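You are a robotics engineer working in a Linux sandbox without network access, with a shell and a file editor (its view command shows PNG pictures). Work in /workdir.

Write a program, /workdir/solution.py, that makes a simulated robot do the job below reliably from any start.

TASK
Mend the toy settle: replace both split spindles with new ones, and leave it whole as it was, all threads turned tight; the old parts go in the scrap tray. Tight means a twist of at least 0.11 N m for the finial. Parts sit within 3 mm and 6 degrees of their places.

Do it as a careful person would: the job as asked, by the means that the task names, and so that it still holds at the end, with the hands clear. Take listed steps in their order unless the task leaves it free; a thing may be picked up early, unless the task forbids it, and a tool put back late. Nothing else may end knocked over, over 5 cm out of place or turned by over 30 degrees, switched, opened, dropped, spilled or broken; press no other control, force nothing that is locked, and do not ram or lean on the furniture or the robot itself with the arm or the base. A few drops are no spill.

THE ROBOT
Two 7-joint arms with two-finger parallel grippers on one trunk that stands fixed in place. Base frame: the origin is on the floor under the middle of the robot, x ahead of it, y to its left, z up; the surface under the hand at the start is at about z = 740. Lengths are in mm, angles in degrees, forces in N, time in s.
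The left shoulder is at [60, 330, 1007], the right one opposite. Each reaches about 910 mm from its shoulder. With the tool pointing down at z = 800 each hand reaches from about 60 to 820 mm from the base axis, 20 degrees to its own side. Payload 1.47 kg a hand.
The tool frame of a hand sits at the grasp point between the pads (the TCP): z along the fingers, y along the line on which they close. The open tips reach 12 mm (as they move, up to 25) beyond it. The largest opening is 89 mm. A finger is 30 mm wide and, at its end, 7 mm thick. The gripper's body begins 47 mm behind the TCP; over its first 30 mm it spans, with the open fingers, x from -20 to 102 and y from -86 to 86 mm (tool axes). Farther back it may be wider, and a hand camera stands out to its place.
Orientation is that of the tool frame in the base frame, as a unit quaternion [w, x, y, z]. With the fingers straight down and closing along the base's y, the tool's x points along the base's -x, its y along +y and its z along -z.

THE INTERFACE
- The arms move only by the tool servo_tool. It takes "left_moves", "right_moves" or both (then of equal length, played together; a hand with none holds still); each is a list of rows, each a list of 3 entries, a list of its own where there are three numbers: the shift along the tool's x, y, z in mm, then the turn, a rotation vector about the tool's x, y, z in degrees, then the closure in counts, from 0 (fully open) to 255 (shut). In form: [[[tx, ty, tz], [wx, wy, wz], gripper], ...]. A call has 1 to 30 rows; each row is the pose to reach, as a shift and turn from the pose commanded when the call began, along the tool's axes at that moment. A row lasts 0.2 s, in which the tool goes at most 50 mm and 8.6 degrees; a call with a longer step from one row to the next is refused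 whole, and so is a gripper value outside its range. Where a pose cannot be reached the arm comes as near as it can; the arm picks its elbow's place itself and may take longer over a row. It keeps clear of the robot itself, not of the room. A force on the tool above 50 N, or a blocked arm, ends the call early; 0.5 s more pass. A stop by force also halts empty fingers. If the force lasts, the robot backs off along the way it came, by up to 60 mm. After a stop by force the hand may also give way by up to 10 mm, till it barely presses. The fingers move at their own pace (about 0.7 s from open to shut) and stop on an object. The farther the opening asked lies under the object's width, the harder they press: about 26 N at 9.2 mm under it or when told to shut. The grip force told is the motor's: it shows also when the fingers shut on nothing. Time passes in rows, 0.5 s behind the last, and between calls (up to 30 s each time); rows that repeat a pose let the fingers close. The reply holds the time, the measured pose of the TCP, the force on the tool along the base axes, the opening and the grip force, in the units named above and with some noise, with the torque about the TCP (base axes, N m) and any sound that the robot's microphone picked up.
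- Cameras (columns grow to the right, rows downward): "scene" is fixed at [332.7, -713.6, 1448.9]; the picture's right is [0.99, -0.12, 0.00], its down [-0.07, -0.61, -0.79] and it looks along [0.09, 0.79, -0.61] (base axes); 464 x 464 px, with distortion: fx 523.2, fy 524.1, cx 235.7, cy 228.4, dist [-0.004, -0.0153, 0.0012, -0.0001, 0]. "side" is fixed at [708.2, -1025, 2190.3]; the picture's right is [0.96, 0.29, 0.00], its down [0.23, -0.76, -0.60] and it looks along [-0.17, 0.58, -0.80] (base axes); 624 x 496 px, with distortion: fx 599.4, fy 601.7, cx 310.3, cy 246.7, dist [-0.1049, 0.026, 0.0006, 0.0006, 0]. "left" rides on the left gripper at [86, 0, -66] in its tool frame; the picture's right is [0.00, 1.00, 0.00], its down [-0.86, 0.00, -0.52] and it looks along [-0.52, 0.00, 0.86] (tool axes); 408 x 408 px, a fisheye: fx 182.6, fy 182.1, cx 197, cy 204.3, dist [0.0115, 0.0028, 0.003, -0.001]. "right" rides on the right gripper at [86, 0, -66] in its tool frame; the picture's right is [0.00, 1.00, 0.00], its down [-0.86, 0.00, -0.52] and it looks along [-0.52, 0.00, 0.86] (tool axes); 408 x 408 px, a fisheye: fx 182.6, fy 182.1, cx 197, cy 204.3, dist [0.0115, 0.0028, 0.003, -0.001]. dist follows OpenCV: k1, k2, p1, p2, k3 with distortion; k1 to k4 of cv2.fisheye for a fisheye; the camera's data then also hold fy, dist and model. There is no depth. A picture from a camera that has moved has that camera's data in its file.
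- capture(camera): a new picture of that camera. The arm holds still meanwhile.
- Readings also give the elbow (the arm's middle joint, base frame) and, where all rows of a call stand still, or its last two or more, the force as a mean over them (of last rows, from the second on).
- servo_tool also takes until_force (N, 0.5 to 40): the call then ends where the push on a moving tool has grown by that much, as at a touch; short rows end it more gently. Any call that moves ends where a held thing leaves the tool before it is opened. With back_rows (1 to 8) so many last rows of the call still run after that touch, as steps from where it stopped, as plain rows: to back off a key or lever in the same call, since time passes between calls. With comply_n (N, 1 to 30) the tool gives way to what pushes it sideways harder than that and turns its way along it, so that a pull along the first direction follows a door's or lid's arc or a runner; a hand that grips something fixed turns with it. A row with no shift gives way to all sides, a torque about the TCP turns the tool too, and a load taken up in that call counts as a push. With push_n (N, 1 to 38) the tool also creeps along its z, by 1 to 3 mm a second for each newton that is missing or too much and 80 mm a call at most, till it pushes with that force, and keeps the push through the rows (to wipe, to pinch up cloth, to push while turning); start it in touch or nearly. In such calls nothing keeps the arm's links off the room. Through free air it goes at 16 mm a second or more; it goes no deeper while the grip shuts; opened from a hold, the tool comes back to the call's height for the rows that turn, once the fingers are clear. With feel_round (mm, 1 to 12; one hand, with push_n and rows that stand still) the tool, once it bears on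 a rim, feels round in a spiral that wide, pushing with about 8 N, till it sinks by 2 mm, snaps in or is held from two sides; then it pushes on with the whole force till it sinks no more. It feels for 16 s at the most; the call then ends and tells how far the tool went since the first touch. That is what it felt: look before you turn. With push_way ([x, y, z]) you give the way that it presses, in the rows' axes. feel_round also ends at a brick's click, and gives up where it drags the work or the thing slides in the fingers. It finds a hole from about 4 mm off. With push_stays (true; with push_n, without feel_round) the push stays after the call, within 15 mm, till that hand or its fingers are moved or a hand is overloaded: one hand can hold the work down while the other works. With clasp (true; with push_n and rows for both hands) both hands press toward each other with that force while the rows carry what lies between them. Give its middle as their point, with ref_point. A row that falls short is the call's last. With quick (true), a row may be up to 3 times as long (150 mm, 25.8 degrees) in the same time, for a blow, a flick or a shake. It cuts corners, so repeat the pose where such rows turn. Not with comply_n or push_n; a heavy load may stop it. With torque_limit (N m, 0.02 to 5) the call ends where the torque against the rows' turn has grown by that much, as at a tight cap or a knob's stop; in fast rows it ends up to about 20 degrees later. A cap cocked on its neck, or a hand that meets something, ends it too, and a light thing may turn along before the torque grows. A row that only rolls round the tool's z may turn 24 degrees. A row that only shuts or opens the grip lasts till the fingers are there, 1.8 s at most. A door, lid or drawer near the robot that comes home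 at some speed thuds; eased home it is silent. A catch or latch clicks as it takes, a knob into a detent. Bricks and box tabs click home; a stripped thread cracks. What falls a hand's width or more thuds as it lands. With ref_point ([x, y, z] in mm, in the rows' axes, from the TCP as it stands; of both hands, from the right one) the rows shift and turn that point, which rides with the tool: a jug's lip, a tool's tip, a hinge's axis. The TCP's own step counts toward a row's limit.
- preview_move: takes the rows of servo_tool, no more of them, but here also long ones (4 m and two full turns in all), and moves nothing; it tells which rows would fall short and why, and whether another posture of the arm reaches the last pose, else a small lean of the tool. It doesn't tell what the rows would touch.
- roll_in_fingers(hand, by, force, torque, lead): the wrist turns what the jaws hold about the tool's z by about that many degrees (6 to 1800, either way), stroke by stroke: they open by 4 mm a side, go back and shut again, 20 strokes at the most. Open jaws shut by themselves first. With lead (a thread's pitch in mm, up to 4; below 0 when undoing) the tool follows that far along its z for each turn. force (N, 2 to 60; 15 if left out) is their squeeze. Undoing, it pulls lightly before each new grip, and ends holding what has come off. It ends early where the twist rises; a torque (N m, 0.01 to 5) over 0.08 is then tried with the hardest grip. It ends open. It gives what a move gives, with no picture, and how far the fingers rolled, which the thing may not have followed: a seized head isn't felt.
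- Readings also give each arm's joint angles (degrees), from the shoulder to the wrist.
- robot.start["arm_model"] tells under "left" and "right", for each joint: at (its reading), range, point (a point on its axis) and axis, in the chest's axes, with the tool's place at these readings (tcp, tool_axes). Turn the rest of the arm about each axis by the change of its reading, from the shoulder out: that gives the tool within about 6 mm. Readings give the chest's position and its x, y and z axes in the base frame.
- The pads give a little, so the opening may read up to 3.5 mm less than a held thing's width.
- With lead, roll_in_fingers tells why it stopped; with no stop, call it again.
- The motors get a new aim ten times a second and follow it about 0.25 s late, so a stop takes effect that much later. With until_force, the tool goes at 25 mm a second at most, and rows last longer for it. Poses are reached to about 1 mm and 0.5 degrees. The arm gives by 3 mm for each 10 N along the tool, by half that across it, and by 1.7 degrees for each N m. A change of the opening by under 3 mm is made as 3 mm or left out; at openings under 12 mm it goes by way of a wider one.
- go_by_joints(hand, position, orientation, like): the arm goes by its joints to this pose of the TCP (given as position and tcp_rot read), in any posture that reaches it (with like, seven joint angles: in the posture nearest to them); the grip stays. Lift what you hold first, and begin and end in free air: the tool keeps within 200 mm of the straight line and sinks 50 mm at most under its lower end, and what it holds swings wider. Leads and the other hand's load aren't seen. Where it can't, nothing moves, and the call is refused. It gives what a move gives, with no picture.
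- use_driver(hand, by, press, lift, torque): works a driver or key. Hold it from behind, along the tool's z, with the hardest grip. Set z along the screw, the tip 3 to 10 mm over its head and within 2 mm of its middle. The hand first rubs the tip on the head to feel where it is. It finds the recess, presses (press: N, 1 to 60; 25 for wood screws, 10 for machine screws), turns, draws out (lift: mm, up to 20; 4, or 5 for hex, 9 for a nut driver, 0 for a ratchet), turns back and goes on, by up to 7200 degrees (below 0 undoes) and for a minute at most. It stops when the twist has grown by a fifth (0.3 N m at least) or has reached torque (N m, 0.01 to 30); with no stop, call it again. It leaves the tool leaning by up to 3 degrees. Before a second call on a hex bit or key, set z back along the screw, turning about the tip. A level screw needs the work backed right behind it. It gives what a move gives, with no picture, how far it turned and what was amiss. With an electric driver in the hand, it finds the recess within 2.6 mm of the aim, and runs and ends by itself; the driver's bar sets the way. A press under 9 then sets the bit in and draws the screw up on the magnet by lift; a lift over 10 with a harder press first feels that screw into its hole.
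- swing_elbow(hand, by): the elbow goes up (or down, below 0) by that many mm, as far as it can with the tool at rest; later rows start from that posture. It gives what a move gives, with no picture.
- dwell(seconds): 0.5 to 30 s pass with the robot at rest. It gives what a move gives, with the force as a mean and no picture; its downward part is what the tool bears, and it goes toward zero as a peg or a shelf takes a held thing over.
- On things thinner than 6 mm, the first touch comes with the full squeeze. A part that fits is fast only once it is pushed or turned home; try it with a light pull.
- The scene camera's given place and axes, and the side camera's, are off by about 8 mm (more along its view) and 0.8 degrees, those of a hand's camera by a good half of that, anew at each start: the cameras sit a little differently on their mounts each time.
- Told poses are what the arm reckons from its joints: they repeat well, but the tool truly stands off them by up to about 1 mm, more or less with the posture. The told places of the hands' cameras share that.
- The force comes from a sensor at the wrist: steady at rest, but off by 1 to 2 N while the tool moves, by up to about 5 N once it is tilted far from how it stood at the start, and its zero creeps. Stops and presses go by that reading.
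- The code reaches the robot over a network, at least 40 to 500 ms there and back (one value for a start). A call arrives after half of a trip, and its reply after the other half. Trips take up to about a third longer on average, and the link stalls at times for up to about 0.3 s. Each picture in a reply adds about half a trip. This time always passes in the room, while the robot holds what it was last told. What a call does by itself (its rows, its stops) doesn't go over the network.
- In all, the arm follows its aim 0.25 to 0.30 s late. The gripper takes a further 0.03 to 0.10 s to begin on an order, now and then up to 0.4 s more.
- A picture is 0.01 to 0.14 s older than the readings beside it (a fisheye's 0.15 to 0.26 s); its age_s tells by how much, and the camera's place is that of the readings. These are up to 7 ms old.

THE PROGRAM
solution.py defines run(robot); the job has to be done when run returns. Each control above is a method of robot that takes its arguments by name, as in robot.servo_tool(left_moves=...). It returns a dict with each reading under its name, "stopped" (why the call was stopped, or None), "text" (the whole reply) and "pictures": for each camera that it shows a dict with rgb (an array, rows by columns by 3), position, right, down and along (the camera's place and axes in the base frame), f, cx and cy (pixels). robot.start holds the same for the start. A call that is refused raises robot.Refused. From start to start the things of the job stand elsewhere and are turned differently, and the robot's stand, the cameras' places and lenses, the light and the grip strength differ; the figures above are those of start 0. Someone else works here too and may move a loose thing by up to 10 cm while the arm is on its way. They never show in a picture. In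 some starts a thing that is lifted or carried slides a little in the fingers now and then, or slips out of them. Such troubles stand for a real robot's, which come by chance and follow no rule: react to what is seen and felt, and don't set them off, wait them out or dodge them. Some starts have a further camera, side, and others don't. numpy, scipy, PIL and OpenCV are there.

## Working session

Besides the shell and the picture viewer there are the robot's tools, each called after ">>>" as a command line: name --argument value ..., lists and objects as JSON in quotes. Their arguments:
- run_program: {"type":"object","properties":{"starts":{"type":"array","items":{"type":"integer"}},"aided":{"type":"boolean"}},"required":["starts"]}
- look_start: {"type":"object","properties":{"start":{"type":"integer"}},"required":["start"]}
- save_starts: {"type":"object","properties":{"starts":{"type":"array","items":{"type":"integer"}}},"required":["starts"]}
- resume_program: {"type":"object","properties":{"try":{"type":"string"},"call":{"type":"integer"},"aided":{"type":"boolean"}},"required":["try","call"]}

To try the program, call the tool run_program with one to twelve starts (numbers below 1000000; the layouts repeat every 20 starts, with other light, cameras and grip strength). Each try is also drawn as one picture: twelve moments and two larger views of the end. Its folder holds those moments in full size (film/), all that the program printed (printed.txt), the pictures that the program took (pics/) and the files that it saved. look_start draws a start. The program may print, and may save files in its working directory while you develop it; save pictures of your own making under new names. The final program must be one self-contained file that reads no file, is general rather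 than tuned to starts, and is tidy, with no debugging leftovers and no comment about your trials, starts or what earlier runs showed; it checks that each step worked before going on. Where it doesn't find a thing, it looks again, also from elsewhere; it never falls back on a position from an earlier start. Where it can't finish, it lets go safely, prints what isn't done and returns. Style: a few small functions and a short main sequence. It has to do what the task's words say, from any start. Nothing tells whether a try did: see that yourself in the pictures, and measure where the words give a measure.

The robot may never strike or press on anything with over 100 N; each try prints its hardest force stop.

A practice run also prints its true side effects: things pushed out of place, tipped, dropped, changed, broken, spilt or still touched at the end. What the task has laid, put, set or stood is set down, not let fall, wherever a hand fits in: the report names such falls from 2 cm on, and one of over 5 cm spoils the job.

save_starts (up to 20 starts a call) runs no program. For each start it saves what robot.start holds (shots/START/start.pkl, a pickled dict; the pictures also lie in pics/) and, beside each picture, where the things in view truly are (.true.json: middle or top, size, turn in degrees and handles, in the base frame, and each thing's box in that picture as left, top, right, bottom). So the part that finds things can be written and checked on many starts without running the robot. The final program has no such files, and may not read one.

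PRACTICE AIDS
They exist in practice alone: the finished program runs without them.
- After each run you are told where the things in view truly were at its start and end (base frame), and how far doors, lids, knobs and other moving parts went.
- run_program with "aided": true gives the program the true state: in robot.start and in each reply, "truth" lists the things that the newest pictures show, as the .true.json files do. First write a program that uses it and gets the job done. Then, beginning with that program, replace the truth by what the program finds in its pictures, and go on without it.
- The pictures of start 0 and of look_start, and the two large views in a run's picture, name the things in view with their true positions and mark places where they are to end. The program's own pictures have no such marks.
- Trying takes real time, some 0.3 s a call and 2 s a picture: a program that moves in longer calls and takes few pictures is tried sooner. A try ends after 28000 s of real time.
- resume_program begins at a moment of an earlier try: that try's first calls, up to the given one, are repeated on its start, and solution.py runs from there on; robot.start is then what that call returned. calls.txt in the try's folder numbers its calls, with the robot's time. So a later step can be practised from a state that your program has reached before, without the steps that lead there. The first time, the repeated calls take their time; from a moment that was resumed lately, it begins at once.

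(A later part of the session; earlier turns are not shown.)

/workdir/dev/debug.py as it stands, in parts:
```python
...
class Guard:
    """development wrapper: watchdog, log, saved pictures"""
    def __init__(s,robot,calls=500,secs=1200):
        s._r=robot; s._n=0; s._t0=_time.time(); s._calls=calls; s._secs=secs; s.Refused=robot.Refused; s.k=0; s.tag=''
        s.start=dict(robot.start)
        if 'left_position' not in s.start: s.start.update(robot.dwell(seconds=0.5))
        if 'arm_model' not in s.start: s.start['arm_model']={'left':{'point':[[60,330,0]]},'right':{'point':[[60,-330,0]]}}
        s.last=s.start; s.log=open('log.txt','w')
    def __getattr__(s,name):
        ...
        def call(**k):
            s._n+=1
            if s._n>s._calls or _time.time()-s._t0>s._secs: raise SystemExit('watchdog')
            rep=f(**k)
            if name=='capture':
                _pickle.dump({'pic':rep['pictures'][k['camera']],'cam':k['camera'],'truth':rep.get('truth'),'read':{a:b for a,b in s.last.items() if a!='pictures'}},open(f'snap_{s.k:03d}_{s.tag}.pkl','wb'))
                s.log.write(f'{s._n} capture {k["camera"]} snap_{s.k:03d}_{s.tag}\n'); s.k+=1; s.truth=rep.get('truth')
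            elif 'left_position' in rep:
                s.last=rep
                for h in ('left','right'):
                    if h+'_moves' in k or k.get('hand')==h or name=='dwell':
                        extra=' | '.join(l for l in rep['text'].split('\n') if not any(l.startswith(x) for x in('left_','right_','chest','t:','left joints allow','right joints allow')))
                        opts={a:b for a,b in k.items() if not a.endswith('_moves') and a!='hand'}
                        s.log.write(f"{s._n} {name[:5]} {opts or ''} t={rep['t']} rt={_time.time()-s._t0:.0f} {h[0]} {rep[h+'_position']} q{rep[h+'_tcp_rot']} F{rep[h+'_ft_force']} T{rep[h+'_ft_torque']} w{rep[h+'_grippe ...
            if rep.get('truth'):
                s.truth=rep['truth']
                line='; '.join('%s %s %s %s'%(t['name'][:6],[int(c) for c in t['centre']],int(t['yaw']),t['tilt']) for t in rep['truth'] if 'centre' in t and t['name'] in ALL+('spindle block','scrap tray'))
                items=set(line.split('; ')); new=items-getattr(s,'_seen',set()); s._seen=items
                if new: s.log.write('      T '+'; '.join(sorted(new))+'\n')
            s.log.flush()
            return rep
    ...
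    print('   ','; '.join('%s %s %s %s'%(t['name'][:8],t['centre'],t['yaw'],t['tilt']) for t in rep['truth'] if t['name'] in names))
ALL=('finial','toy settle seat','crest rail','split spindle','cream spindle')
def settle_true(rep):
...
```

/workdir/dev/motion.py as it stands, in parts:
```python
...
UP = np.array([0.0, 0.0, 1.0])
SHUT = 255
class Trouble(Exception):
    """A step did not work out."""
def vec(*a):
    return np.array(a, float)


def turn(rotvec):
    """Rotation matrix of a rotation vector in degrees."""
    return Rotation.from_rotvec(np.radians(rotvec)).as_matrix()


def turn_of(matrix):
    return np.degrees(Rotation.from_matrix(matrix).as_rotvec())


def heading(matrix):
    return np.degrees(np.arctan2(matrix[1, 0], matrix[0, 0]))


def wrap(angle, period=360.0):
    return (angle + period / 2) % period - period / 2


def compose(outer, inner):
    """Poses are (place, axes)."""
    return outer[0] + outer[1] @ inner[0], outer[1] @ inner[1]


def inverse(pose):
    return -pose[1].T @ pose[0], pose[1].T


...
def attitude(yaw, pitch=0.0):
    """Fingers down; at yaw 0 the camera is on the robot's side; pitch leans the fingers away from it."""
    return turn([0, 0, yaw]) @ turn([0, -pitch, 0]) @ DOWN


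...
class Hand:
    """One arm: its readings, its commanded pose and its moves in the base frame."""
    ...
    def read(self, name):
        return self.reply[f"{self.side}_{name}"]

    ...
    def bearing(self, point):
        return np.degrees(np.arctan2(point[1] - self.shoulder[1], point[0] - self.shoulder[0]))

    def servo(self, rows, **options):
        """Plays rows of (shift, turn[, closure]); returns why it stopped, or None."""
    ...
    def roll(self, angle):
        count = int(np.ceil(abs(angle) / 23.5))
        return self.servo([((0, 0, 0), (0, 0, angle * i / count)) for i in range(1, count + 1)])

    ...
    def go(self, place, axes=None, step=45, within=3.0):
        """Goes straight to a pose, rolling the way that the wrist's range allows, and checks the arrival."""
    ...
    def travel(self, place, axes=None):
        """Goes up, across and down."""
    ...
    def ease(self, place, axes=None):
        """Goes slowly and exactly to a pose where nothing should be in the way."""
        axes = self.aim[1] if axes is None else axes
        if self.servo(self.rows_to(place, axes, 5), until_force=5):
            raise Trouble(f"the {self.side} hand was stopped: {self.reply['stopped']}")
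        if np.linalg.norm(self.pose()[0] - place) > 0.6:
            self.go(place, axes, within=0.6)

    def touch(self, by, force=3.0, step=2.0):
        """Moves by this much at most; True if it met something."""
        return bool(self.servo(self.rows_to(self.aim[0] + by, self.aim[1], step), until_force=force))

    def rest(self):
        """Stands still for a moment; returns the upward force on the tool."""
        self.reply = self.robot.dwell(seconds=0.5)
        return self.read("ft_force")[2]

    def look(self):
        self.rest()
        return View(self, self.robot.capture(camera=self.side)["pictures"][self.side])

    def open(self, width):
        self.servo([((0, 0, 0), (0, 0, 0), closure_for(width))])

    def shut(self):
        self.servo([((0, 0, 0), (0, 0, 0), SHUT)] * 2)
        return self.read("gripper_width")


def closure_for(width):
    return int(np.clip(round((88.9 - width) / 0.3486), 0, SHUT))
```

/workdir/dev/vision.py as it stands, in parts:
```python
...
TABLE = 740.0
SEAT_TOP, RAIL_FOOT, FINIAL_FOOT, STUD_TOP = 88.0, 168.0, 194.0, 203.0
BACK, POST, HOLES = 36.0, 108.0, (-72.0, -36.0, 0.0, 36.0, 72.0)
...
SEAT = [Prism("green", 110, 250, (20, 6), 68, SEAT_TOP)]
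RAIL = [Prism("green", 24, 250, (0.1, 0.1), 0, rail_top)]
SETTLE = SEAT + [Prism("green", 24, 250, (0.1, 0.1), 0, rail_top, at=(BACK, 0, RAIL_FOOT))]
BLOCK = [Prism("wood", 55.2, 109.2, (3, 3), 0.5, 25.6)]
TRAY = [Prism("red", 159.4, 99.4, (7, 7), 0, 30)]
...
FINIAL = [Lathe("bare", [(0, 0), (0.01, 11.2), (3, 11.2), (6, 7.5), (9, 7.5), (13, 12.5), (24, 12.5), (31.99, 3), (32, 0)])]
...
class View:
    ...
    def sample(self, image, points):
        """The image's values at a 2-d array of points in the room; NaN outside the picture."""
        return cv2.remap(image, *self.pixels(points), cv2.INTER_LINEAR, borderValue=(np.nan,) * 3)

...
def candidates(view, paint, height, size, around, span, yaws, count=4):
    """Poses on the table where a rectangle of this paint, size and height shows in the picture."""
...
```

```bash
cd /workdir/dev; cat > task.py <<'E'


# ---------------------------------------------------------------- finding things

FLAT = (30, 30, 0, 0, 0, 10)


class Thing:
    """Something that stands on the table, followed from picture to picture."""

    def __init__(self, name, shape, height, size, least, place, yaw=0.0, span=300):
        self.name, self.shape, self.height, self.size, self.least = name, shape, height, size, least
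        self.pose, self.span = (vec(place[0], place[1], TABLE), turn([0, 0, yaw])), span

    def at(self, x, y, z):
        return self.pose[0] + self.pose[1] @ (x, y, z)

    def yaw(self):
        return heading(self.pose[1])

    def seen_in(self, view):
        yaws = self.yaw() + np.arange(-80, 81, 10)
        guesses = candidates(view, self.shape[0].paint, self.height, self.size, self.pose[0], self.span, yaws)
        pose, share = max((fit(self.shape, guess, [view], FLAT) for guess in [self.pose] + guesses), key=lambda r: r[1])
        if share >= self.least:
            self.pose, self.span = pose, 160
        return share >= self.least

    def unmoved_in(self, view):
        pose, share = fit(self.shape, self.pose, [view], FLAT)
        return share > 0.6 * self.least and np.linalg.norm(pose[0] - self.pose[0]) < 3


def find(hand, thing):
    """Looks for a thing from where the hand is, then from other places."""
    place = hand.aim[0]
    for shift in (None, (0, 0, 50), (-60, 70, 100), (-60, -70, 100), (50, 0, 100)):
        if shift:
            hand.travel((*(place + shift)[:2], max(place[2], CARRY) + shift[2]))
        view = hand.look()
        if thing.seen_in(view):
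            return view
    raise Trouble(f"the {thing.name} is not to be found")


def hover(hand, thing, spot, yaw, pitch=0.0):
    """Brings the hand over a spot of a thing, turned by yaw against it, and follows the thing if it has been moved."""
    for _ in range(4):
        place = thing.at(*spot)
        hand.travel(place, attitude(thing.yaw() + yaw, pitch))
        view = find(hand, thing)
        if np.linalg.norm(thing.at(*spot) - place) < 12:
            if np.linalg.norm(hand.aim[0] - place) > 12:
                hand.travel(thing.at(*spot))
            return view
    raise Trouble(f"the {thing.name} does not stay in one place")


def calibrate(hand, settle):
    """Finds how the hand's camera sits on its mount, from four views all round the settle."""
    for _ in range(3):
        views, hand.mount = [], np.zeros(6)
        place = settle.at(BACK - 20, 20 * hand.sign, 280)
        for quarter in range(4):
            hand.travel(place, attitude(hand.bearing(place) + hand.sign * (45 + 90 * quarter)))
            views.append(hand.look())
        settle.seen_in(views[0])
        for _ in range(2):
            settle.pose, _ = fit(SETTLE, settle.pose, views, FLAT, calibrate=True)
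        singles = [fit(SETTLE, settle.pose, [view], FLAT) for view in views]
        if all(share > 0.25 and np.linalg.norm(pose[0] - settle.pose[0]) < 1.2 for pose, share in singles):
            return views[0]
        find(hand, settle)
    raise Trouble(f"the {hand.side} camera's pictures of the settle do not agree")


def split_spindles(view, settle):
    """The places along the back where the spindle is brown instead of cream."""
    points = np.array([[settle.at(BACK - 6, y, z) for z in range(100, 150, 2)] for y in HOLES])
    colour = view.sample(view.rgb, points)
    tint = np.log(np.median(colour[..., 0] / (colour[..., 1] + 1e-3), axis=1))
    return [y for y, red in zip(HOLES, tint) if red > 0.13]


# ---------------------------------------------------------------- handling

CARRY = 1055.0
STROKE, PITCH, TIGHT = 282.0, 1.0, 0.16
NO = (0, 0, 0)


def grip(hand, width, name):
    if abs(hand.shut() - width) > 3:
        hand.open(width + 14)
        raise Trouble(f"the fingers did not close on the {name}")


def set_down(hand, place, opening):
    """Lowers what the hand holds till it bears on something, with the TCP near this place, and lets go."""
    hand.travel(place + 25 * UP)
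    if not hand.touch(-40 * UP):
        raise Trouble("nothing was felt to set the part on")
    hand.open(opening)


def screw(hand, angle, **options):
    """Shuts on a finial and turns it, following its thread; positive is clockwise."""
    angles = np.linspace(0, angle, int(np.ceil(abs(angle) / 23.5)) + 1)
    stopped = hand.servo([((0, 0, PITCH * a / 360), (0, 0, a), SHUT) for a in angles], **options)
    if abs(hand.read("gripper_width") - 25) > 3:
        raise Trouble("the finial is not in the fingers")
    return stopped


def swing(hand, angle):
    """Opens and rolls to a new hold; returns the upward force that the free hand reads."""
    angles = np.linspace(0, angle, int(np.ceil(abs(angle) / 23.5)) + 1)
    hand.servo([(NO, (0, 0, a), closure_for(38)) for a in angles])
    return hand.read("ft_force")[2]


def on_thread(hand, free):
    """Pulls lightly at the finial in the fingers."""
    hand.shift(3.5 * UP)
    held = hand.rest() < free - 1.4
    if held:
        hand.shift(-3.5 * UP)
    return held


# ---------------------------------------------------------------- the job

class Job:
    def __init__(self, robot):
        self.left, self.right = Hand(robot, "left"), Hand(robot, "right")
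        self.settle = Thing("settle", SETTLE, SEAT_TOP, (110, 250), 0.25, (450, 0), span=350)
        self.tray = self.block = self.rail = None
        self.split, self.parked = [], {}

    def stand_by(self, hand):
        place = self.settle.pose[0] + ((56, 260, 320) if hand is self.left else (0, -330, 320))
        hand.travel(place, attitude(30 if hand is self.left else -180))

    def survey(self):
        find(self.left, self.settle)
        self.stand_by(self.left)
        calibrate(self.right, self.settle)
        self.stand_by(self.right)
        self.tray = Thing("scrap tray", TRAY, 30, (160, 100), 0.62, self.right.aim[0] + (120, 0, 0))
        find(self.right, self.tray)
        self.split = split_spindles(calibrate(self.left, self.settle), self.settle)
        if len(self.split) != 2:
            raise Trouble(f"{len(self.split)} split spindles were seen instead of two")

    def take_off_finial(self, y):
        hand, settle = self.left, self.settle
        hover(hand, settle, (BACK, y, 265), hand.bearing(settle.at(BACK, y, 0)) + 39 - settle.yaw())
        hand.open(40)
        hand.ease(settle.at(BACK, y, FINIAL_FOOT + 32))
        if not settle.unmoved_in(hand.look()):
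            raise Trouble("the settle has moved")
        free = hand.rest()
        for count in range(12):
            screw(hand, -STROKE)
            if count >= 6 and not on_thread(hand, free):
                break
            free = swing(hand, STROKE)
        else:
            raise Trouble("the finial does not come off")
        hand.ease(hand.aim[0] + 25 * UP)
        spot = (-33, 92 * np.sign(y))
        hover(hand, settle, (*spot, 260), max(0, hand.bearing(settle.at(*spot, 0)) + 20 - settle.yaw()))
        set_down(hand, settle.at(*spot, SEAT_TOP + 32), 45)
        self.parked[y] = spot
        hand.shift(40 * UP)
        self.parked_finial(y)

    def parked_finial(self, y):
        """Where the finial stands on the seat, seen from just above it."""
        guess = self.settle.at(*self.parked[y], SEAT_TOP), np.eye(3)
        pose, share = fit(FINIAL, guess, [self.left.look()], (8, 8, 0, 0, 0, 0), reaches=(12, 7, 5, 3, 2, 2))
        if share < 0.5:
            raise Trouble("the finial does not stand where it was put")
        return pose[0]

    def take_off_rail(self):
        hand, settle = self.left, self.settle
        hover(hand, settle, (BACK, 0, 270), 90)
        hand.open(45)
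        hand.ease(settle.at(BACK, 0, RAIL_FOOT + 34), attitude(settle.yaw() + 90))
        if not settle.unmoved_in(hand.look()):
            raise Trouble("the settle has moved")
        grip(hand, 24, "rail")
        hand.ease(hand.aim[0] + 50 * UP)
        settle.shape = SEAT
        self.rail = Thing("rail", RAIL, 33, (24, 250), 0.6, settle.at(-134, 0, 0), settle.yaw(), span=160)
        hand.shift(12 * UP)
        set_down(hand, self.rail.at(0, 0, 34), 45)
        hand.shift(110 * UP)
        find(hand, self.rail)
        hand.go((*hand.aim[0][:2], CARRY))

    def scrap_spindle(self, y, lane):
        hand, settle, tray = self.right, self.settle, self.tray
        hand.open(26)
        hover(hand, settle, (-10, y, 270), 180)
        axes = attitude(settle.yaw() + 180, -62)
        hand.go(settle.at(BACK, y, 147) - 60 * axes[:, 2], axes)
        if not settle.unmoved_in(hand.look()):
            raise Trouble("the settle has moved")
        hand.ease(settle.at(BACK, y, 132) - 12 * axes[:, 2])
        grip(hand, 14.7, "split spindle")
        hand.ease(hand.aim[0] + 22 * UP)
        hand.shift(settle.pose[1] @ (-30, 0, 130))
        hover(hand, tray, (-40, 0, 280), 180, 10)
        hand.go(tray.at(0, lane, 130))
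        if not tray.unmoved_in(hand.look()):
            raise Trouble("the tray has moved")
        set_down(hand, tray.at(0, lane, 36), 26)
        hand.go(tray.at(-30, lane, 270))
        hand.look()

    def take_new_spindle(self, along):
        hand, settle = self.left, self.settle
        hand.open(36)
        if self.block is None:
            self.block = Thing("spindle block", BLOCK, 26, (56, 110), 0.48, settle.at(60, 240, 0), settle.yaw())
            hand.travel(self.block.at(0, 0, 300), attitude(settle.yaw() + 270))
            find(hand, self.block)
        block = self.block
        hover(hand, block, (0, along, 270), 270)
        hover(hand, block, (0, along, 165), 270)
        hand.ease(block.at(0, along, 100))
        if not block.unmoved_in(hand.look()):
            raise Trouble("the block has moved")
        grip(hand, 14.7, "new spindle")
        hand.ease(hand.aim[0] + 22 * UP)
        hand.go((*hand.aim[0][:2], CARRY))

    def fit_spindle(self, y, along):
        hand, settle = self.left, self.settle
        self.take_new_spindle(along)
        hover(hand, settle, (BACK - 20, y, CARRY - TABLE), 60)
        hand.go(settle.at(BACK, y, 290))
        hand.ease(settle.at(BACK, y, 186))
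        view = hand.look()
        if not settle.unmoved_in(view):
            raise Trouble("the settle has moved")
        hand.touch(-30 * UP)
        if hand.aim[0][2] > 905:
            hand.servo([(NO, NO)] * 3, push_n=8, feel_round=5)
        if hand.aim[0][2] > 905:
            raise Trouble("the new spindle does not go into its hole")
        hand.open(28)
        hand.go((*hand.aim[0][:2], 1005), step=20)
        hand.look()

    def put_on_rail(self):
        hand, settle, rail = self.left, self.settle, self.rail
        hand.open(45)
        hover(hand, rail, (0, 0, 265), 90)
        hover(hand, rail, (0, 0, 120), 90)
        hand.go(rail.at(0, 0, 75), attitude(rail.yaw() + 90))
        hand.ease(rail.at(0, 0, 34))
        grip(hand, 24, "rail")
        held = compose(inverse(hand.pose()), rail.pose)
        hand.shift(230 * UP)
        view = hand.look()
        pose, share = fit(RAIL, compose(view.tool, held), [view], (2, 4, 4, 4, 1, 1))
        held = compose(inverse(view.tool), pose)
        settle.seen_in(view)
        hover(hand, settle, (BACK, 0, 265), 90)
        hand.ease(*compose((settle.at(BACK, 0, STUD_TOP + 6), settle.pose[1]), inverse(held)))
        hand.look()
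        seated = compose((settle.at(BACK, 0, RAIL_FOOT), settle.pose[1]), inverse(held))[0][2]
        for _ in range(4):
            hand.touch((seated - 5 - hand.aim[0][2]) * UP, force=4)
            if hand.aim[0][2] < seated + 1.5:
                break
            circle = [((1.2 * np.cos(a) * min(1, a), 1.2 * np.sin(a) * min(1, a), 0), NO) for a in np.linspace(0, 4 * np.pi, 16)]
            hand.servo(circle + [(NO, NO)], push_n=5)
        else:
            raise Trouble("the rail does not go down")
        hand.open(45)
        hand.go((*hand.aim[0][:2], 1010))
        settle.shape = SETTLE

    def put_on_finial(self, y):
        hand, settle = self.left, self.settle
        spot = self.parked[y]
        hand.open(45)
        hover(hand, settle, (*spot, 265), max(0, hand.bearing(settle.at(*spot, 0)) + 20 - settle.yaw()))
        hand.go(settle.at(*spot, 160))
        hand.ease(self.parked_finial(y) + 32 * UP)
        grip(hand, 25, "finial")
        hand.shift(20 * UP)
        hand.look()
        hover(hand, settle, (BACK, y, 262), hand.bearing(settle.at(BACK, y, 0)) + 39 + STROKE - settle.yaw())
        hand.ease(settle.at(BACK, y, STUD_TOP + 37))
        hand.look()
        free = hand.rest()
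        hand.touch(-12 * UP, step=1)
        turned = 0.0
        for count in range(12):
            before = hand.yaw()
            stopped = screw(hand, STROKE, torque_limit=0.08)
            turned += before - hand.yaw()
            if stopped:
                break
            if count == 0 and not on_thread(hand, free):
                raise Trouble("the finial does not take the thread")
            swing(hand, -STROKE)
        print("turned", turned)
        self.tighten()
        hand.open(45)
        hand.go((*hand.aim[0][:2], 1010))

    def tighten(self):
        hand = self.left
        for _ in range(3):
            swing(hand, hand.yaw() - hand.bearing(hand.aim[0]) - 240)
            free = hand.read("ft_torque")[2]
            hand.shut()
            for _ in range(25):
                hand.roll(5)
                if hand.read("ft_torque")[2] - free > TIGHT:
                    return
        raise Trouble("the finial does not get tight")


def run(robot):
    job = Job(robot)
    try:
        job.survey()
        for y in (-POST, POST):
            job.take_off_finial(y)
        job.take_off_rail()
        job.stand_by(job.left)
        for y, lane in zip(job.split, (-16, 16)):
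            job.scrap_spindle(y, lane)
        job.stand_by(job.right)
        for y, along in zip(job.split, (25, -25)):
            job.fit_spindle(y, along)
        job.put_on_rail()
        for y in (-POST, POST):
            job.put_on_finial(y)
        job.stand_by(job.left)
        print("done")
    except (Trouble, robot.Refused) as why:
        print("not finished:", why)
        job.left.look(), job.right.look()
E
cat > wrap.py <<'E'

import sys as _sys, traceback as _tb
_run, _fit = run, fit
_G = [None]
def _caller(skip=2):
    names=[f.name for f in _tb.extract_stack()[:-skip] if not f.name.startswith(('<','_')) and f.name not in('run','look','call','fit')]
    return '.'.join(names[-3:])
def fit(shape,pose,views,slack,*a,**k):
    p,s=_fit(shape,pose,views,slack,*a,**k)
    name=[n for n in ('SETTLE','SEAT','RAIL','BLOCK','TRAY','SPINDLE','FINIAL') if globals()[n] is shape]
    if s>0.2 or 'seen_in' not in _caller():
        _G[0].log.write('      fit %s %s %s %s %.2f%s\n'%(_caller().split('.')[-1],name[0] if name else '?',np.round(p[0],1).tolist(),np.round(turn_of(p[1]),1).tolist(),s,' mount %s'%np.round(views[0].hand.mount,2).tolist() if k.get('calibrate') else ''))
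    return p,s
_look=Hand.look
def _look2(self):
    _G[0].tag=_caller(1); _G[0].extra={'mount':self.mount,'camera':self.camera}
    return _look(self)
Hand.look=_look2
_init=Trouble.__init__
def _tinit(self,*a):
    _init(self,*a); _G[0].log.write('!!! TROUBLE %s in %s\n'%(a,_caller(1))); print('   (trouble t=%s call %d: %s in %s)'%(_G[0].last['t'],_G[0]._n,a[0],_caller(1)))
Trouble.__init__=_tinit
def run(robot):
    _G[0]=Guard(robot,CALLS,SECS)
    _run(_G[0])
    print('t',_G[0].last['t'],'calls',_G[0]._n,'real',int(_time.time()-_G[0]._t0))
CALLS,SECS=1500,3600
E
python3 - <<'E'
d=open('debug.py').read()
d=d.replace("'truth':rep.get('truth'),","'truth':rep.get('truth'),'extra':getattr(s,'extra',None),")
d=d.replace("s.k=0; s.tag=''","s.k=0; s.tag=''; s.extra=None")
d=d.replace("if h+'_moves' in k or k.get('hand')==h or name=='dwell':","if h+'_moves' in k or k.get('hand')==h or name=='dwell' and h==s.cur:\n                        s.cur=h")
d=d.replace("s.extra=None","s.extra=None; s.cur='left'")
open('debug.py','w').write(d)
E
cat > mk.sh <<'E'
#!/bin/sh
cd /workdir/dev; cat motion.py vision.py task.py debug.py wrap.py $1 > ../solution.py; python3 -c "import ast;ast.parse(open('../solution.py').read())"
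E
chmod +x mk.sh; ./mk.sh; python3 -m pyflakes ../solution.py 2>&1 | head; grep -n "tight\|slow" ../runs/009_start1/printed.txt | head -3 | cut -c1-200
```

```text
python3.13: No module named pyflakes
32:slow t 432.3 [445.4, -67.0, 966.6] F [0.6, 0.5, -0.7] T [-0.03, 0.06, 0.01] w 24.6 28.3 el [168.0, 251.9, 1273.0] J [28.0, 16.9, 20.5, 96.6, -6.3, 67.5, 4.3] 
34:slow t 444.1 [445.6, -67.6, 966.8] F [0.5, -0.4, 0.4] T [0.03, 0.02, 0.0] w 24.6 27.4 el [188.2, 268.8, 1268.9] J [11.6, 20.0, 40.0, 96.5, -13.5, 68.3, -140.7] 
36:slow t 455.2 [445.6, -67.8, 966.5] F [0.5, 0.2, 0.5] T [-0.07, 0.06, -0.02] w 24.6 28.1 el [158.9, 243.1, 1274.1] J [37.6, 16.3, 9.5, 96.5, -2.8, 67.3, 99.7] stopped in row 12 (left hand): the torq
```

>>> run_program --starts '[2,3,4,5,6,7]' --aided true

```text
start 2: the program ran to its end; ended at 473 s after 315 calls; force stops 0; side effects: ws rail is still touched; picture: runs/011_start2/film.png
truly, at the start (base frame, mm): toy settle seat middle [410.0, 40.0, 841.0], turned -90.0 degrees; cream spindle middle [446.0, 112.0, 867.0], turned -90.0 degrees; cream spindle middle [511.0, 289.0, 805.0], turned -88.0 degrees; cream spindle middle [446.0, 40.0, 867.0], turned -90.0 degrees; cream spindle middle [446.0, 4.0, 867.0], turned -90.0 degrees; cream spindle middle [513.0, 239.0, 805.0], turned -88.0 degrees; crest rail middle [446.0, 40.0, 928.0], turned -90.0 degrees; finial middle [446.0, 148.0, 950.0], turned -90.0 degrees; finial middle [446.0, -68.0, 950.0], turned -90.0 degrees; split spindle middle [446.0, 76.0, 867.0], turned -90.0 degrees; split spindle middle [446.0, -32.0, 867.0], turned -90.0 degrees; scrap top [540.0, -211.0, 745.0], turned -98.0 degrees; stubby wax brush middle [315.0, -300.0, 783.0],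 turned -90.0 degrees; scrap tray middle [540.0, -211.0, 755.0], turned -98.0 degrees
truly, at the end (base frame, mm): toy settle seat middle [413.0, 40.0, 841.0], turned -90.0 degrees; cream spindle middle [449.0, 112.0, 867.0], turned -90.0 degrees; cream spindle middle [448.0, -32.0, 867.0], turned 40.0 degrees; cream spindle middle [448.0, 40.0, 867.0], turned -90.0 degrees; cream spindle middle [449.0, 4.0, 867.0], turned -90.0 degrees; cream spindle middle [449.0, 76.0, 867.0], turned 76.0 degrees; crest rail middle [449.0, 40.0, 928.0], turned -90.0 degrees; finial middle [382.0, 132.0, 844.0], turned 71.0 degrees; finial middle [381.0, -51.0, 844.0], turned 91.0 degrees; split spindle middle [539.0, -195.0, 753.0], turned -99.0 degrees; split spindle middle [536.0, -226.0, 753.0], turned -98.0 degrees; scrap top [540.0, -211.0, 745.0], turned -98.0 degrees; stubby wax brush middle [315.0, -300.0, 783.0], turned -90.0 degrees; spindle block middle [512.0, 264.0, 753.0], turned -88.0 degrees; brown wax pot middle [355.0, -360.0, 766.0], turned -90.0 degrees; scrap tray middle [540.0, -211.0, 755.0], turned -98.0 degrees
   (trouble t=471.0 call 311: the rail does not go down in put_on_rail)
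not finished: the rail does not go down
t 473.2 calls 315 real 632

start 3: the program ran to its end; ended at 523 s after 344 calls; force stops 0; side effects: ws finial1 is still touched; picture: runs/011_start3/film.png
truly, at the start (base frame, mm): toy settle seat middle [410.0, 40.0, 841.0], turned -90.0 degrees; cream spindle middle [446.0, 112.0, 867.0], turned -90.0 degrees; cream spindle middle [523.0, 281.0, 805.0], turned -84.0 degrees; cream spindle middle [446.0, 40.0, 867.0], turned -90.0 degrees; cream spindle middle [446.0, 4.0, 867.0], turned -90.0 degrees; cream spindle middle [528.0, 232.0, 805.0], turned -84.0 degrees; crest rail middle [446.0, 40.0, 928.0], turned -90.0 degrees; finial middle [446.0, 148.0, 950.0], turned -90.0 degrees; finial middle [446.0, -68.0, 950.0], turned -90.0 degrees; split spindle middle [446.0, 76.0, 867.0], turned -90.0 degrees; split spindle middle [446.0, -32.0, 867.0], turned -90.0 degrees; scrap top [575.0, -246.0, 745.0], turned -70.0 degrees; stubby wax brush middle [315.0, -300.0, 783.0], turned -90.0 degrees; spindle block middle [525.0, 256.0, 753.0], turned -84.0 degrees
truly, at the end (base frame, mm): toy settle seat middle [410.0, 41.0, 841.0], turned -89.0 degrees; cream spindle middle [445.0, 113.0, 867.0], turned -89.0 degrees; cream spindle middle [448.0, -31.0, 867.0], turned 76.0 degrees; cream spindle middle [446.0, 41.0, 867.0], turned -89.0 degrees; cream spindle middle [447.0, 6.0, 867.0], turned -89.0 degrees; cream spindle middle [446.0, 77.0, 867.0], turned 60.0 degrees; crest rail middle [446.0, 41.0, 928.0], turned -89.0 degrees; finial middle [379.0, 132.0, 844.0], turned 72.0 degrees; finial middle [446.0, -67.0, 962.0], turned 83.0 degrees; split spindle middle [565.0, -230.0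, 753.0], turned -70.0 degrees; split spindle middle [578.0, -263.0, 753.0], turned -70.0 degrees; scrap top [575.0, -246.0, 745.0], turned -70.0 degrees; stubby wax brush middle [315.0, -300.0, 783.0], turned -90.0 degrees; brown wax pot middle [355.0, -360.0, 766.0], turned -90.0 degrees; scrap tray middle [575.0, -246.0, 755.0], turned -70.0 degrees; white wax pot middle [355.0, -440.0, 766.0], turned -90.0 degrees
   (trouble t=520.0 call 340: the finial does not take the thread in put_on_finial)
not finished: the finial does not take the thread
t 522.7 calls 344 real 647

start 4: the program ran to its end; ended at 562 s after 384 calls; force stops 0; side effects: ws spindle0 on the floor; ws finial0 is still touched; picture: runs/011_start4/film.png
truly, at the start (base frame, mm): toy settle seat middle [460.0, 40.0, 841.0], turned -90.0 degrees; cream spindle middle [496.0, 112.0, 867.0], turned -90.0 degrees; cream spindle middle [560.0, 299.0, 805.0], turned -81.0 degrees; cream spindle middle [496.0, 40.0, 867.0], turned -90.0 degrees; cream spindle middle [496.0, 4.0, 867.0], turned -90.0 degrees; cream spindle middle [568.0, 250.0, 805.0], turned -81.0 degrees; crest rail middle [496.0, 40.0, 928.0], turned -90.0 degrees; finial middle [496.0, 148.0, 950.0], turned -90.0 degrees; finial middle [496.0, -68.0, 950.0], turned -90.0 degrees; split spindle middle [496.0, 76.0, 867.0], turned -90.0 degrees; split spindle middle [496.0, -32.0, 867.0], turned -90.0 degrees; scrap top [614.0, -244.0, 745.0], turned -97.0 degrees; stubby wax brush middle [365.0, -300.0, 783.0], turned -90.0 degrees; brown wax pot middle [405.0, -360.0, 766.0], turned -90.0 degrees; wax pot lid middle [320.0, -360.0, 746.0], turned -90.0 degrees
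truly, at the end (base frame, mm): toy settle seat middle [323.0, 39.0, 794.0], turned -171.0 degrees; cream spindle middle [113.0, 362.0, 8.0], turned 11.0 degrees; cream spindle middle [255.0, 4.0, 756.0], turned 12.0 degrees; cream spindle middle [326.0, 15.0, 756.0], turned -170.0 degrees; cream spindle middle [291.0, 9.0, 756.0], turned -170.0 degrees; cream spindle middle [362.0, 19.0, 756.0], turned 12.0 degrees; crest rail middle [336.0, -45.0, 753.0], turned -171.0 degrees; finial middle [497.0, 149.0, 961.0], turned 87.0 degrees; finial middle [233.0, -83.0, 752.0], turned 13.0 degrees; split spindle middle [614.0, -230.0, 753.0], turned -97.0 degrees; split spindle middle [611.0, -256.0, 752.0], turned -97.0 degrees; scrap top [614.0, -244.0, 745.0], turned -97.0 degrees; spindle block middle [565.0, 274.0, 753.0], turned -81.0 degrees; stubby wax brush middle [365.0, -300.0, 783.0], turned -90.0 degrees; brown wax pot middle [405.0, -360.0, 766.0], turned -90.0 degrees; leaflet middle [791.0, 99.0, 873.0], turned -103.0 degrees
turned 2165.3916248609135
   (trouble t=559.9 call 380: the finial does not take the thread in put_on_finial)
not finished: the finial does not take the thread
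t 562.1 calls 384 real 695

start 5: the program ran to its end; ended at 637 s after 401 calls; force stops 0; side effects: none; picture: runs/011_start5/film.png
truly, at the start (base frame, mm): toy settle seat middle [410.0, 40.0, 841.0], turned -90.0 degrees; cream spindle middle [446.0, 112.0, 867.0], turned -90.0 degrees; cream spindle middle [528.0, 280.0, 805.0], turned -93.0 degrees; cream spindle middle [446.0, 40.0, 867.0], turned -90.0 degrees; cream spindle middle [446.0, 4.0, 867.0], turned -90.0 degrees; cream spindle middle [525.0, 230.0, 805.0], turned -93.0 degrees; crest rail middle [446.0, 40.0, 928.0], turned -90.0 degrees; finial middle [446.0, 148.0, 950.0], turned -90.0 degrees; finial middle [446.0, -68.0, 950.0], turned -90.0 degrees; split spindle middle [446.0, 76.0, 867.0], turned -90.0 degrees; split spindle middle [446.0, -32.0, 867.0], turned -90.0 degrees; scrap top [491.0, -232.0, 745.0], turned -88.0 degrees; spindle block middle [527.0, 255.0, 753.0], turned -93.0 degrees; stubby wax brush middle [315.0, -300.0, 783.0], turned -90.0 degrees
truly, at the end (base frame, mm): toy settle seat middle [411.0, 36.0, 841.0], turned -90.0 degrees; cream spindle middle [448.0, 108.0, 867.0], turned -91.0 degrees; cream spindle middle [447.0, -36.0, 867.0], turned 74.0 degrees; cream spindle middle [447.0, 36.0, 867.0], turned -91.0 degrees; cream spindle middle [447.0, 0.0, 867.0], turned -90.0 degrees; cream spindle middle [447.0, 72.0, 867.0], turned 58.0 degrees; crest rail middle [447.0, 36.0, 928.0], turned -91.0 degrees; finial middle [448.0, 144.0, 950.0], turned -7.0 degrees; finial middle [446.0, -72.0, 950.0], turned 4.0 degrees; split spindle middle [488.0, -215.0, 753.0], turned -88.0 degrees; split spindle middle [489.0, -249.0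, 753.0], turned -87.0 degrees; scrap top [491.0, -232.0, 745.0], turned -88.0 degrees; stubby wax brush middle [315.0, -300.0, 783.0], turned -90.0 degrees; brown wax pot middle [355.0, -360.0, 766.0], turned -90.0 degrees; spindle block middle [527.0, 255.0, 753.0], turned -93.0 degrees; scrap tray middle [491.0, -232.0, 755.0], turned -88.0 degrees
turned 2167.041904852437
turned 2165.354045999395
done
t 636.6 calls 401 real 823

start 6: the program ran to its end; ended at 12 s after 13 calls; force stops 0; side effects: none; picture: runs/011_start6/film.png
truly, at the start (base frame, mm): toy settle seat middle [410.0, 90.0, 841.0], turned -90.0 degrees; cream spindle middle [446.0, 162.0, 867.0], turned -90.0 degrees; cream spindle middle [497.0, 344.0, 805.0], turned -88.0 degrees; cream spindle middle [446.0, 90.0, 867.0], turned -90.0 degrees; cream spindle middle [446.0, 54.0, 867.0], turned -90.0 degrees; cream spindle middle [498.0, 294.0, 805.0], turned -88.0 degrees; crest rail middle [446.0, 90.0, 928.0], turned -90.0 degrees; finial middle [446.0, 198.0, 950.0], turned -90.0 degrees; finial middle [446.0, -18.0, 950.0], turned -90.0 degrees; split spindle middle [446.0, 126.0, 867.0], turned -90.0 degrees; split spindle middle [446.0, 18.0, 867.0], turned -90.0 degrees; scrap top [532.0, -157.0, 745.0], turned -77.0 degrees
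truly, at the end (base frame, mm): toy settle seat middle [410.0, 90.0, 841.0], turned -90.0 degrees; cream spindle middle [446.0, 162.0, 867.0], turned -90.0 degrees; cream spindle middle [497.0, 344.0, 805.0], turned -88.0 degrees; cream spindle middle [446.0, 90.0, 867.0], turned -90.0 degrees; cream spindle middle [446.0, 54.0, 867.0], turned -90.0 degrees; cream spindle middle [498.0, 294.0, 805.0], turned -88.0 degrees; crest rail middle [446.0, 90.0, 928.0], turned -90.0 degrees; finial middle [446.0, 198.0, 950.0], turned -90.0 degrees; finial middle [446.0, -18.0, 950.0], turned -90.0 degrees; split spindle middle [446.0, 126.0, 867.0], turned -90.0 degrees; split spindle middle [446.0, 18.0, 867.0], turned -90.0 degrees; scrap top [532.0, -157.0, 745.0], turned -77.0 degrees; spindle block middle [498.0, 319.0, 753.0], turned -88.0 degrees; wooden clothes peg middle [575.0, 408.0, 748.0], turned -88.0 degrees; wooden clothes peg middle [575.0, 455.0, 748.0], turned -93.0 degrees; folded teal t-shirt middle [361.0, 535.0, 771.0], turned -89.0 degrees
   (trouble t=9.6 call 9: the right hand did not reach [ 426.   71. 1217.] in calibrate.travel.go)
not finished: the right hand did not reach [ 426.   71. 1217.]
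t 11.8 calls 13 real 15

start 7: the program ran to its end; ended at 16 s after 13 calls; force stops 0; side effects: none; picture: runs/011_start7/film.png
truly, at the start (base frame, mm): toy settle seat middle [460.0, 40.0, 841.0], turned -90.0 degrees; cream spindle middle [496.0, 112.0, 867.0], turned -90.0 degrees; cream spindle middle [540.0, 295.0, 805.0], turned -90.0 degrees; cream spindle middle [496.0, 40.0, 867.0], turned -90.0 degrees; cream spindle middle [496.0, 4.0, 867.0], turned -90.0 degrees; cream spindle middle [540.0, 245.0, 805.0], turned -90.0 degrees; crest rail middle [496.0, 40.0, 928.0], turned -90.0 degrees; finial middle [496.0, 148.0, 950.0], turned -90.0 degrees; finial middle [496.0, -68.0, 950.0], turned -90.0 degrees; split spindle middle [496.0, 76.0, 867.0], turned -90.0 degrees; split spindle middle [496.0, -32.0, 867.0], turned -90.0 degrees; scrap top [558.0, -253.0, 745.0], turned -97.0 degrees
truly, at the end (base frame, mm): toy settle seat middle [460.0, 40.0, 841.0], turned -90.0 degrees; cream spindle middle [496.0, 112.0, 867.0], turned -90.0 degrees; cream spindle middle [540.0, 295.0, 805.0], turned -90.0 degrees; cream spindle middle [496.0, 40.0, 867.0], turned -90.0 degrees; cream spindle middle [496.0, 4.0, 867.0], turned -90.0 degrees; cream spindle middle [540.0, 245.0, 805.0], turned -90.0 degrees; crest rail middle [496.0, 40.0, 928.0], turned -90.0 degrees; finial middle [496.0, 148.0, 950.0], turned -90.0 degrees; finial middle [496.0, -68.0, 950.0], turned -90.0 degrees; split spindle middle [496.0, 76.0, 867.0], turned -90.0 degrees; split spindle middle [496.0, -32.0, 867.0], turned -90.0 degrees; scrap top [558.0, -253.0, 745.0], turned -97.0 degrees; spindle block middle [540.0, 270.0, 753.0], turned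 -90.0 degrees; wooden clothes peg middle [625.0, 358.0, 748.0], turned -88.0 degrees; wooden clothes peg middle [625.0, 405.0, 748.0], turned -93.0 degrees; folded teal t-shirt middle [411.0, 485.0, 771.0], turned -89.0 degrees
   (trouble t=13.0 call 9: the right hand did not reach [ 483.   21. 1211.] in calibrate.travel.go)
not finished: the right hand did not reach [ 483.   21. 1211.]
t 15.4 calls 13 real 17
```

```bash
cd /workdir; cat > dev/lg.py <<'E'
import sys,re
# lg.py run from to : compact log
f,a,b=sys.argv[1],int(sys.argv[2]),int(sys.argv[3]); n=0
import glob
for l in open(glob.glob(f'/workdir/runs/{f}/log.txt')[0]):
    m=re.match(r'(\d+) ',l)
    if m: n=int(m.group(1))
    if a<=n<=b:
        if len(sys.argv)<5: l=re.sub(r' rt=\d+| el\[.*?\]| J\[.*?\]| q\[.*?\]','',l)
        l=re.sub(r'the commanded pose now.*|\{.seconds.: 0.5\}','',l).replace(', ',' ')
        print(l.rstrip()[:420])
E
python3 dev/lg.py 011_start2 278 315; python3 dev/lg.py 011_start6 0 13 1
```

```text
278 servo  t=421.8 l [450.9 77.0 899.6] F[0.0 0.0 -0.5] T[0.02 0.02 -0.01] w27.6/0.1
      T cream  [448 -32 867] 40 0; cream  [448 40 867] -90 0; cream  [449 112 867] -90 0; cream  [449 4 867] -90 0; cream  [449 76 867] 76 0; finial [381 -51 844] 91 0; finial [381 132 844] 71 0; toy se [413 40 841] -90 0
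279 servo  t=423.6 l [450.8 76.6 1001.3] F[-0.2 0.1 -0.8] T[0.0 -0.03 -0.01] w27.6/0.0
280 servo  t=424.4 l [451.9 77.1 1005.2] F[0.2 -0.1 -0.6] T[0.03 0.04 0.0] w27.6/0.1
281 dwell  t=425.4 l [451.8 76.9 1005.0] F[0.2 0.0 -0.6] T[0.01 0.05 -0.01] w27.6/0.1
282 capture left snap_043_fit_spindle
283 servo  t=426.5 l [451.8 76.9 1005.0] F[0.2 -0.2 -0.6] T[0.03 0.05 0.0] w44.4/0.2
284 servo  t=427.6 l [451.8 76.9 1005.0] F[0.0 0.1 -0.4] T[0.0 0.03 0.0] w44.4/0.1
285 servo  t=429.0 l [276.6 40.6 1004.8] F[0.2 0.6 -0.5] T[-0.09 0.05 0.0] w44.4/0.0
      T scrap  [540 -211 755] -98 0
286 dwell  t=430.0 l [276.9 40.3 1005.2] F[0.3 0.3 -0.4] T[-0.04 0.05 0.0] w44.4/0.1
287 capture left snap_044_put_on_rail.hover.find
      fit seen_in RAIL [277.0 40.2 740.0] [-0.0 0.0 -0.3] 1.00
      fit seen_in RAIL [277.0 40.2 740.0] [-0.0 -0.0 -0.3] 1.00
288 servo  t=431.0 l [276.9 40.4 1005.2] F[0.4 0.1 -0.4] T[-0.02 0.08 -0.01] w44.4/0.1
289 servo  t=432.4 l [276.8 40.1 860.9] F[0.6 0.1 0.2] T[-0.01 0.1 -0.01] w44.4/0.1
      T spindl [512 264 753] -88 0
290 dwell  t=433.4 l [276.6 40.3 860.9] F[0.5 -0.1 -0.3] T[0.02 0.09 0.0] w44.4/0.1
291 capture left snap_045_put_on_rail.hover.find
      fit seen_in RAIL [277.1 39.8 740.0] [-0.0 0.0 -0.2] 1.00
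      fit seen_in RAIL [277.1 39.8 740.0] [0.0 0.0 -0.2] 1.00
      fit seen_in RAIL [277.1 39.8 740.0] [0.0 0.0 -0.2] 1.00
      fit seen_in RAIL [277.1 39.8 740.0] [0.0 0.0 -0.2] 1.00
292 servo  t=434.6 l [276.3 39.5 815.1] F[-0.1 -0.2 -0.5] T[0.04 0.0 -0.01] w44.4/0.2
293 servo {'until_force': 5} t=437.0 l [277.1 39.3 774.3] F[0.1 0.0 -0.4] T[0.01 0.04 -0.01] w44.4/0.0
294 servo  t=438.4 l [276.9 39.4 774.3] F[-0.1 0.2 -0.3] T[-0.11 0.03 -0.03] w24.1/23.6
295 servo  t=440.2 l [277.0 40.2 1003.1] F[0.6 0.0 -2.0] T[0.01 0.1 -0.01] w24.1/24.0
      T crest  [277 40 989] -90 0; scrap  [540 -211 755] -98 0
296 dwell  t=441.2 l [277.3 39.7 1004.2] F[0.3 0.1 -1.5] T[-0.01 0.06 -0.01] w24.1/24.1
      T crest  [277 40 990] -90 0
297 capture left snap_046_put_on_rail
      fit put_on_rail RAIL [277.2 39.3 970.3] [0.2 0.1 -0.3] 0.00
      fit seen_in SEAT [411.8 40.2 740.0] [-0.0 0.0 -0.2] 0.71
      fit seen_in SEAT [411.8 40.2 740.0] [-0.0 0.0 -0.2] 0.71
298 servo  t=443.0 l [448.7 39.8 1005.0] F[0.1 -0.1 -1.7] T[0.02 0.03 -0.01] w24.1/23.8
      T crest  [449 40 985] -90 0; spindl [512 264 753] -88 0
299 dwell  t=444.0 l [448.2 39.6 1005.5] F[0.1 0.2 -1.5] T[-0.02 0.03 0.0] w24.1/24.0
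      T crest  [448 40 986] -90 0
300 capture left snap_047_put_on_rail.hover.find
      fit seen_in SEAT [412.4 40.4 740.0] [-0.0 0.0 -0.1] 0.40
      fit seen_in SEAT [441.1 38.8 740.0] [0.0 0.0 -2.9] 0.37
301 servo {'until_force': 5} t=445.8 l [448.3 40.4 982.7] F[0.1 -0.1 -2.0] T[0.02 0.04 0.0] w24.1/23.8
      T crest  [449 41 963] -90 0
302 dwell  t=446.9 l [448.3 40.4 983.2] F[0.1 -0.1 -1.9] T[0.03 0.03 0.0] w24.1/23.8
303 capture left snap_048_put_on_rail
304 servo {'until_force': 4} t=451.7 l [448.3 39.9 948.0] F[-0.1 0.2 -0.6] T[-0.1 -0.02 0.0] w24.1/24.0 stopped in row 21 (left hand): the force on the tool changed by as much as was asked;
      T cream  [448 4 867] -90 0; crest  [449 40 928] -90 0; finial [380 -51 844] 91 0; scrap  [540 -211 755] -98 0; toy se [412 40 841] -90 0
305 servo {'push_n': 5} t=455.6 l [448.4 39.8 948.0] F[-0.2 0.4 4.0] T[0.01 0.07 0.04] w24.1/23.9
306 servo {'until_force': 4} t=456.8 l [448.5 39.8 948.0] F[-0.2 0.2 -0.4] T[-0.15 0.08 -0.05] w24.1/23.5 stopped in row 3 (left hand): the force on the tool changed by as much as was asked;
307 servo {'push_n': 5} t=460.8 l [448.4 39.8 947.9] F[-0.6 0.0 3.2] T[0.05 0.06 0.03] w24.1/24.4
      T cream  [449 4 867] -90 0; toy se [413 40 841] -90 0
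308 servo {'until_force': 4} t=461.9 l [448.4 39.8 947.9] F[-0.5 0.1 0.2] T[0.06 0.02 0.04] w24.1/23.7 stopped in row 3 (left hand): the force on the tool changed by as much as was asked;
309 servo {'push_n': 5} t=465.9 l [448.5 39.8 947.9] F[-1.4 1.4 3.4] T[-0.07 0.09 -0.03] w24.1/23.7
      T cream  [449 -32 867] 40 0; cream  [449 40 867] -90 0; finial [381 -51 844] 91 0; finial [382 132 844] 71 0; toy se [413 40 842] -90 0
310 servo {'until_force': 4} t=467.0 l [448.3 39.8 947.9] F[-0.5 0.4 0.1] T[-0.1 0.06 -0.01] w24.1/24.0 stopped in row 3 (left hand): the force on the tool changed by as much as was asked;
      T cream  [448 -32 867] 40 0; cream  [448 40 867] -90 0; finial [381 132 844] 71 0; toy se [413 40 841] -90 0
311 servo {'push_n': 5} t=471.0 l [448.5 39.8 947.9] F[0.3 0.0 3.1] T[-0.08 0.05 0.01] w24.1/23.9
      T finial [382 132 844] 71 0
!!! TROUBLE ('the rail does not go down',) in put_on_rail
312 dwell  t=472.1 l [448.5 39.8 947.9] F[0.2 0.0 3.3] T[-0.03 0.04 0.02] w24.1/24.2
313 capture left snap_049_
314 dwell  t=473.2 l [448.5 39.8 947.9] F[0.3 0.1 3.3] T[-0.1 0.04 0.0] w24.1/24.2
315 capture right snap_050_
1 dwell  t=1.1 rt=1 l [327.3 215.1 1212.7] q[-0.001 0.0 1.0 0.002] F[0.2 0.1 0.1] T[-0.01 0.03 0.0] w88.8/0.0 el[35.0 451.0 1278.0] J[68.1 -33.4 -25.2 101.4 -14.4 109.0 -138.1]
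      T cream  [446 162 867] -90 0; cream  [446 54 867] -90 0; cream  [446 90 867] -90 0; cream  [497 344 805] -88 0; cream  [498 294 805] -88 0; crest  [446 90 928] -90 0; finial [446 -18 950] -90 0; finial [446 198 950] -90 0; split  [446 126 867] -90 0; split  [446 18 867] -90 0; toy se [410 90 841] -90 0
2 capture left snap_000_survey.find
      fit seen_in SETTLE [410.6 91.3 740.0] [0.0 -0.0 -0.7] 0.63
      fit seen_in SETTLE [410.6 91.3 740.0] [0.0 -0.0 -0.7] 0.63
      fit seen_in SETTLE [410.6 91.3 740.0] [0.0 -0.0 -0.6] 0.63
      fit seen_in SETTLE [411.5 121.5 740.0] [0.0 -0.0 -0.4] 0.39
3 servo  t=2.4 rt=4 l [327.6 215.4 1212.7] q[0.0 -0.262 0.965 0.002] F[0.1 0.0 0.0] T[0.0 0.03 0.01] w88.8/0.0 el[19.2 434.1 1283.0] J[58.9 -31.3 -20.6 101.6 -11.2 107.9 -112.0]
4 servo  t=4.0 rt=6 l [467.1 350.5 1213.0] q[0.0 -0.257 0.966 0.0] F[0.1 0.2 0.1] T[-0.04 -0.02 0.01] w88.8/0.0 el[78.9 376.0 1300.0] J[58.2 -12.2 -50.7 83.2 -9.7 104.4 -144.5]
5 servo  t=5.5 rt=7 l [466.7 350.8 1059.7] q[0.001 -0.257 0.966 0.001] F[0.2 0.3 -0.1] T[-0.06 0.04 0.0] w88.8/0.0 el[46.1 424.0 1289.0] J[56.9 -23.6 -49.2 115.7 -18.1 80.7 -137.1]
      T spindl [498 319 753] -88 0
6 servo  t=7.1 rt=9 r [424.6 65.5 1215.9] q[0.0 -0.019 1.0 0.001] F[0.0 0.1 -0.3] T[0.0 0.0 0.0] w88.8/0.2 el[206.0 -172.0 1213.0] J[45.1 36.2 8.4 21.3 -5.8 122.7 -133.4] right hand out of reach approached as far as the arm can: row 4 (row 4: the arm is stretched; short by 6.0 mm and 0.0 degrees)
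7 servo  t=7.9 rt=10 r [423.9 67.0 1214.9] q[0.0 -0.024 1.0 0.0] F[-0.1 0.2 0.4] T[-0.03 -0.02 0.0] w88.8/0.1 el[201.0 -179.0 1221.0] J[45.3 33.9 6.7 25.7 -4.3 120.5 -134.0] right hand out of reach approached as far as the arm can: row 1 (row 1: the arm is stretched; short by 5.0 mm and 0.0 degrees)
8 servo  t=8.7 rt=10 r [424.0 66.9 1215.2] q[0.0 -0.024 1.0 0.001] F[0.1 0.2 0.2] T[-0.02 0.01 0.0] w88.8/0.1 el[201.0 -179.0 1221.0] J[45.3 33.8 6.8 25.7 -4.3 120.5 -134.0] right hand out of reach approached as far as the arm can: row 1 (row 1: the arm is stretched; short by 5.0 mm and 0.0 degrees)
9 servo  t=9.6 rt=11 r [424.5 67.4 1214.9] q[0.0 -0.024 1.0 0.001] F[-0.3 0.0 0.0] T[0.01 -0.04 0.01] w88.8/0.0 el[202.1 -177.0 1219.0] J[45.4 34.5 6.7 24.6 -4.4 120.9 -134.0] right hand out of reach approached as far as the arm can: row 1 (row 1: the arm is stretched; short by 5.0 mm and 0.0 degrees)
!!! TROUBLE ('the right hand did not reach [ 426.   71. 1217.]',) in calibrate.travel.go
10 dwell  t=10.6 rt=12 r [424.5 67.4 1215.0] q[0.001 -0.024 1.0 0.001] F[-0.2 -0.2 0.0] T[0.03 -0.03 0.01] w88.8/0.1 el[202.1 -177.0 1219.0] J[45.4 34.5 6.7 24.6 -4.4 120.9 -134.0]
11 capture left snap_001_
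12 dwell  t=11.8 rt=14 r [424.5 67.4 1214.9] q[0.001 -0.024 1.0 0.001] F[0.1 0.3 -0.1] T[-0.03 0.02 0.01] w88.8/0.1 el[202.1 -177.0 1219.0] J[45.4 34.5 6.7 24.6 -4.4 120.9 -134.0]
13 capture right snap_002_
```

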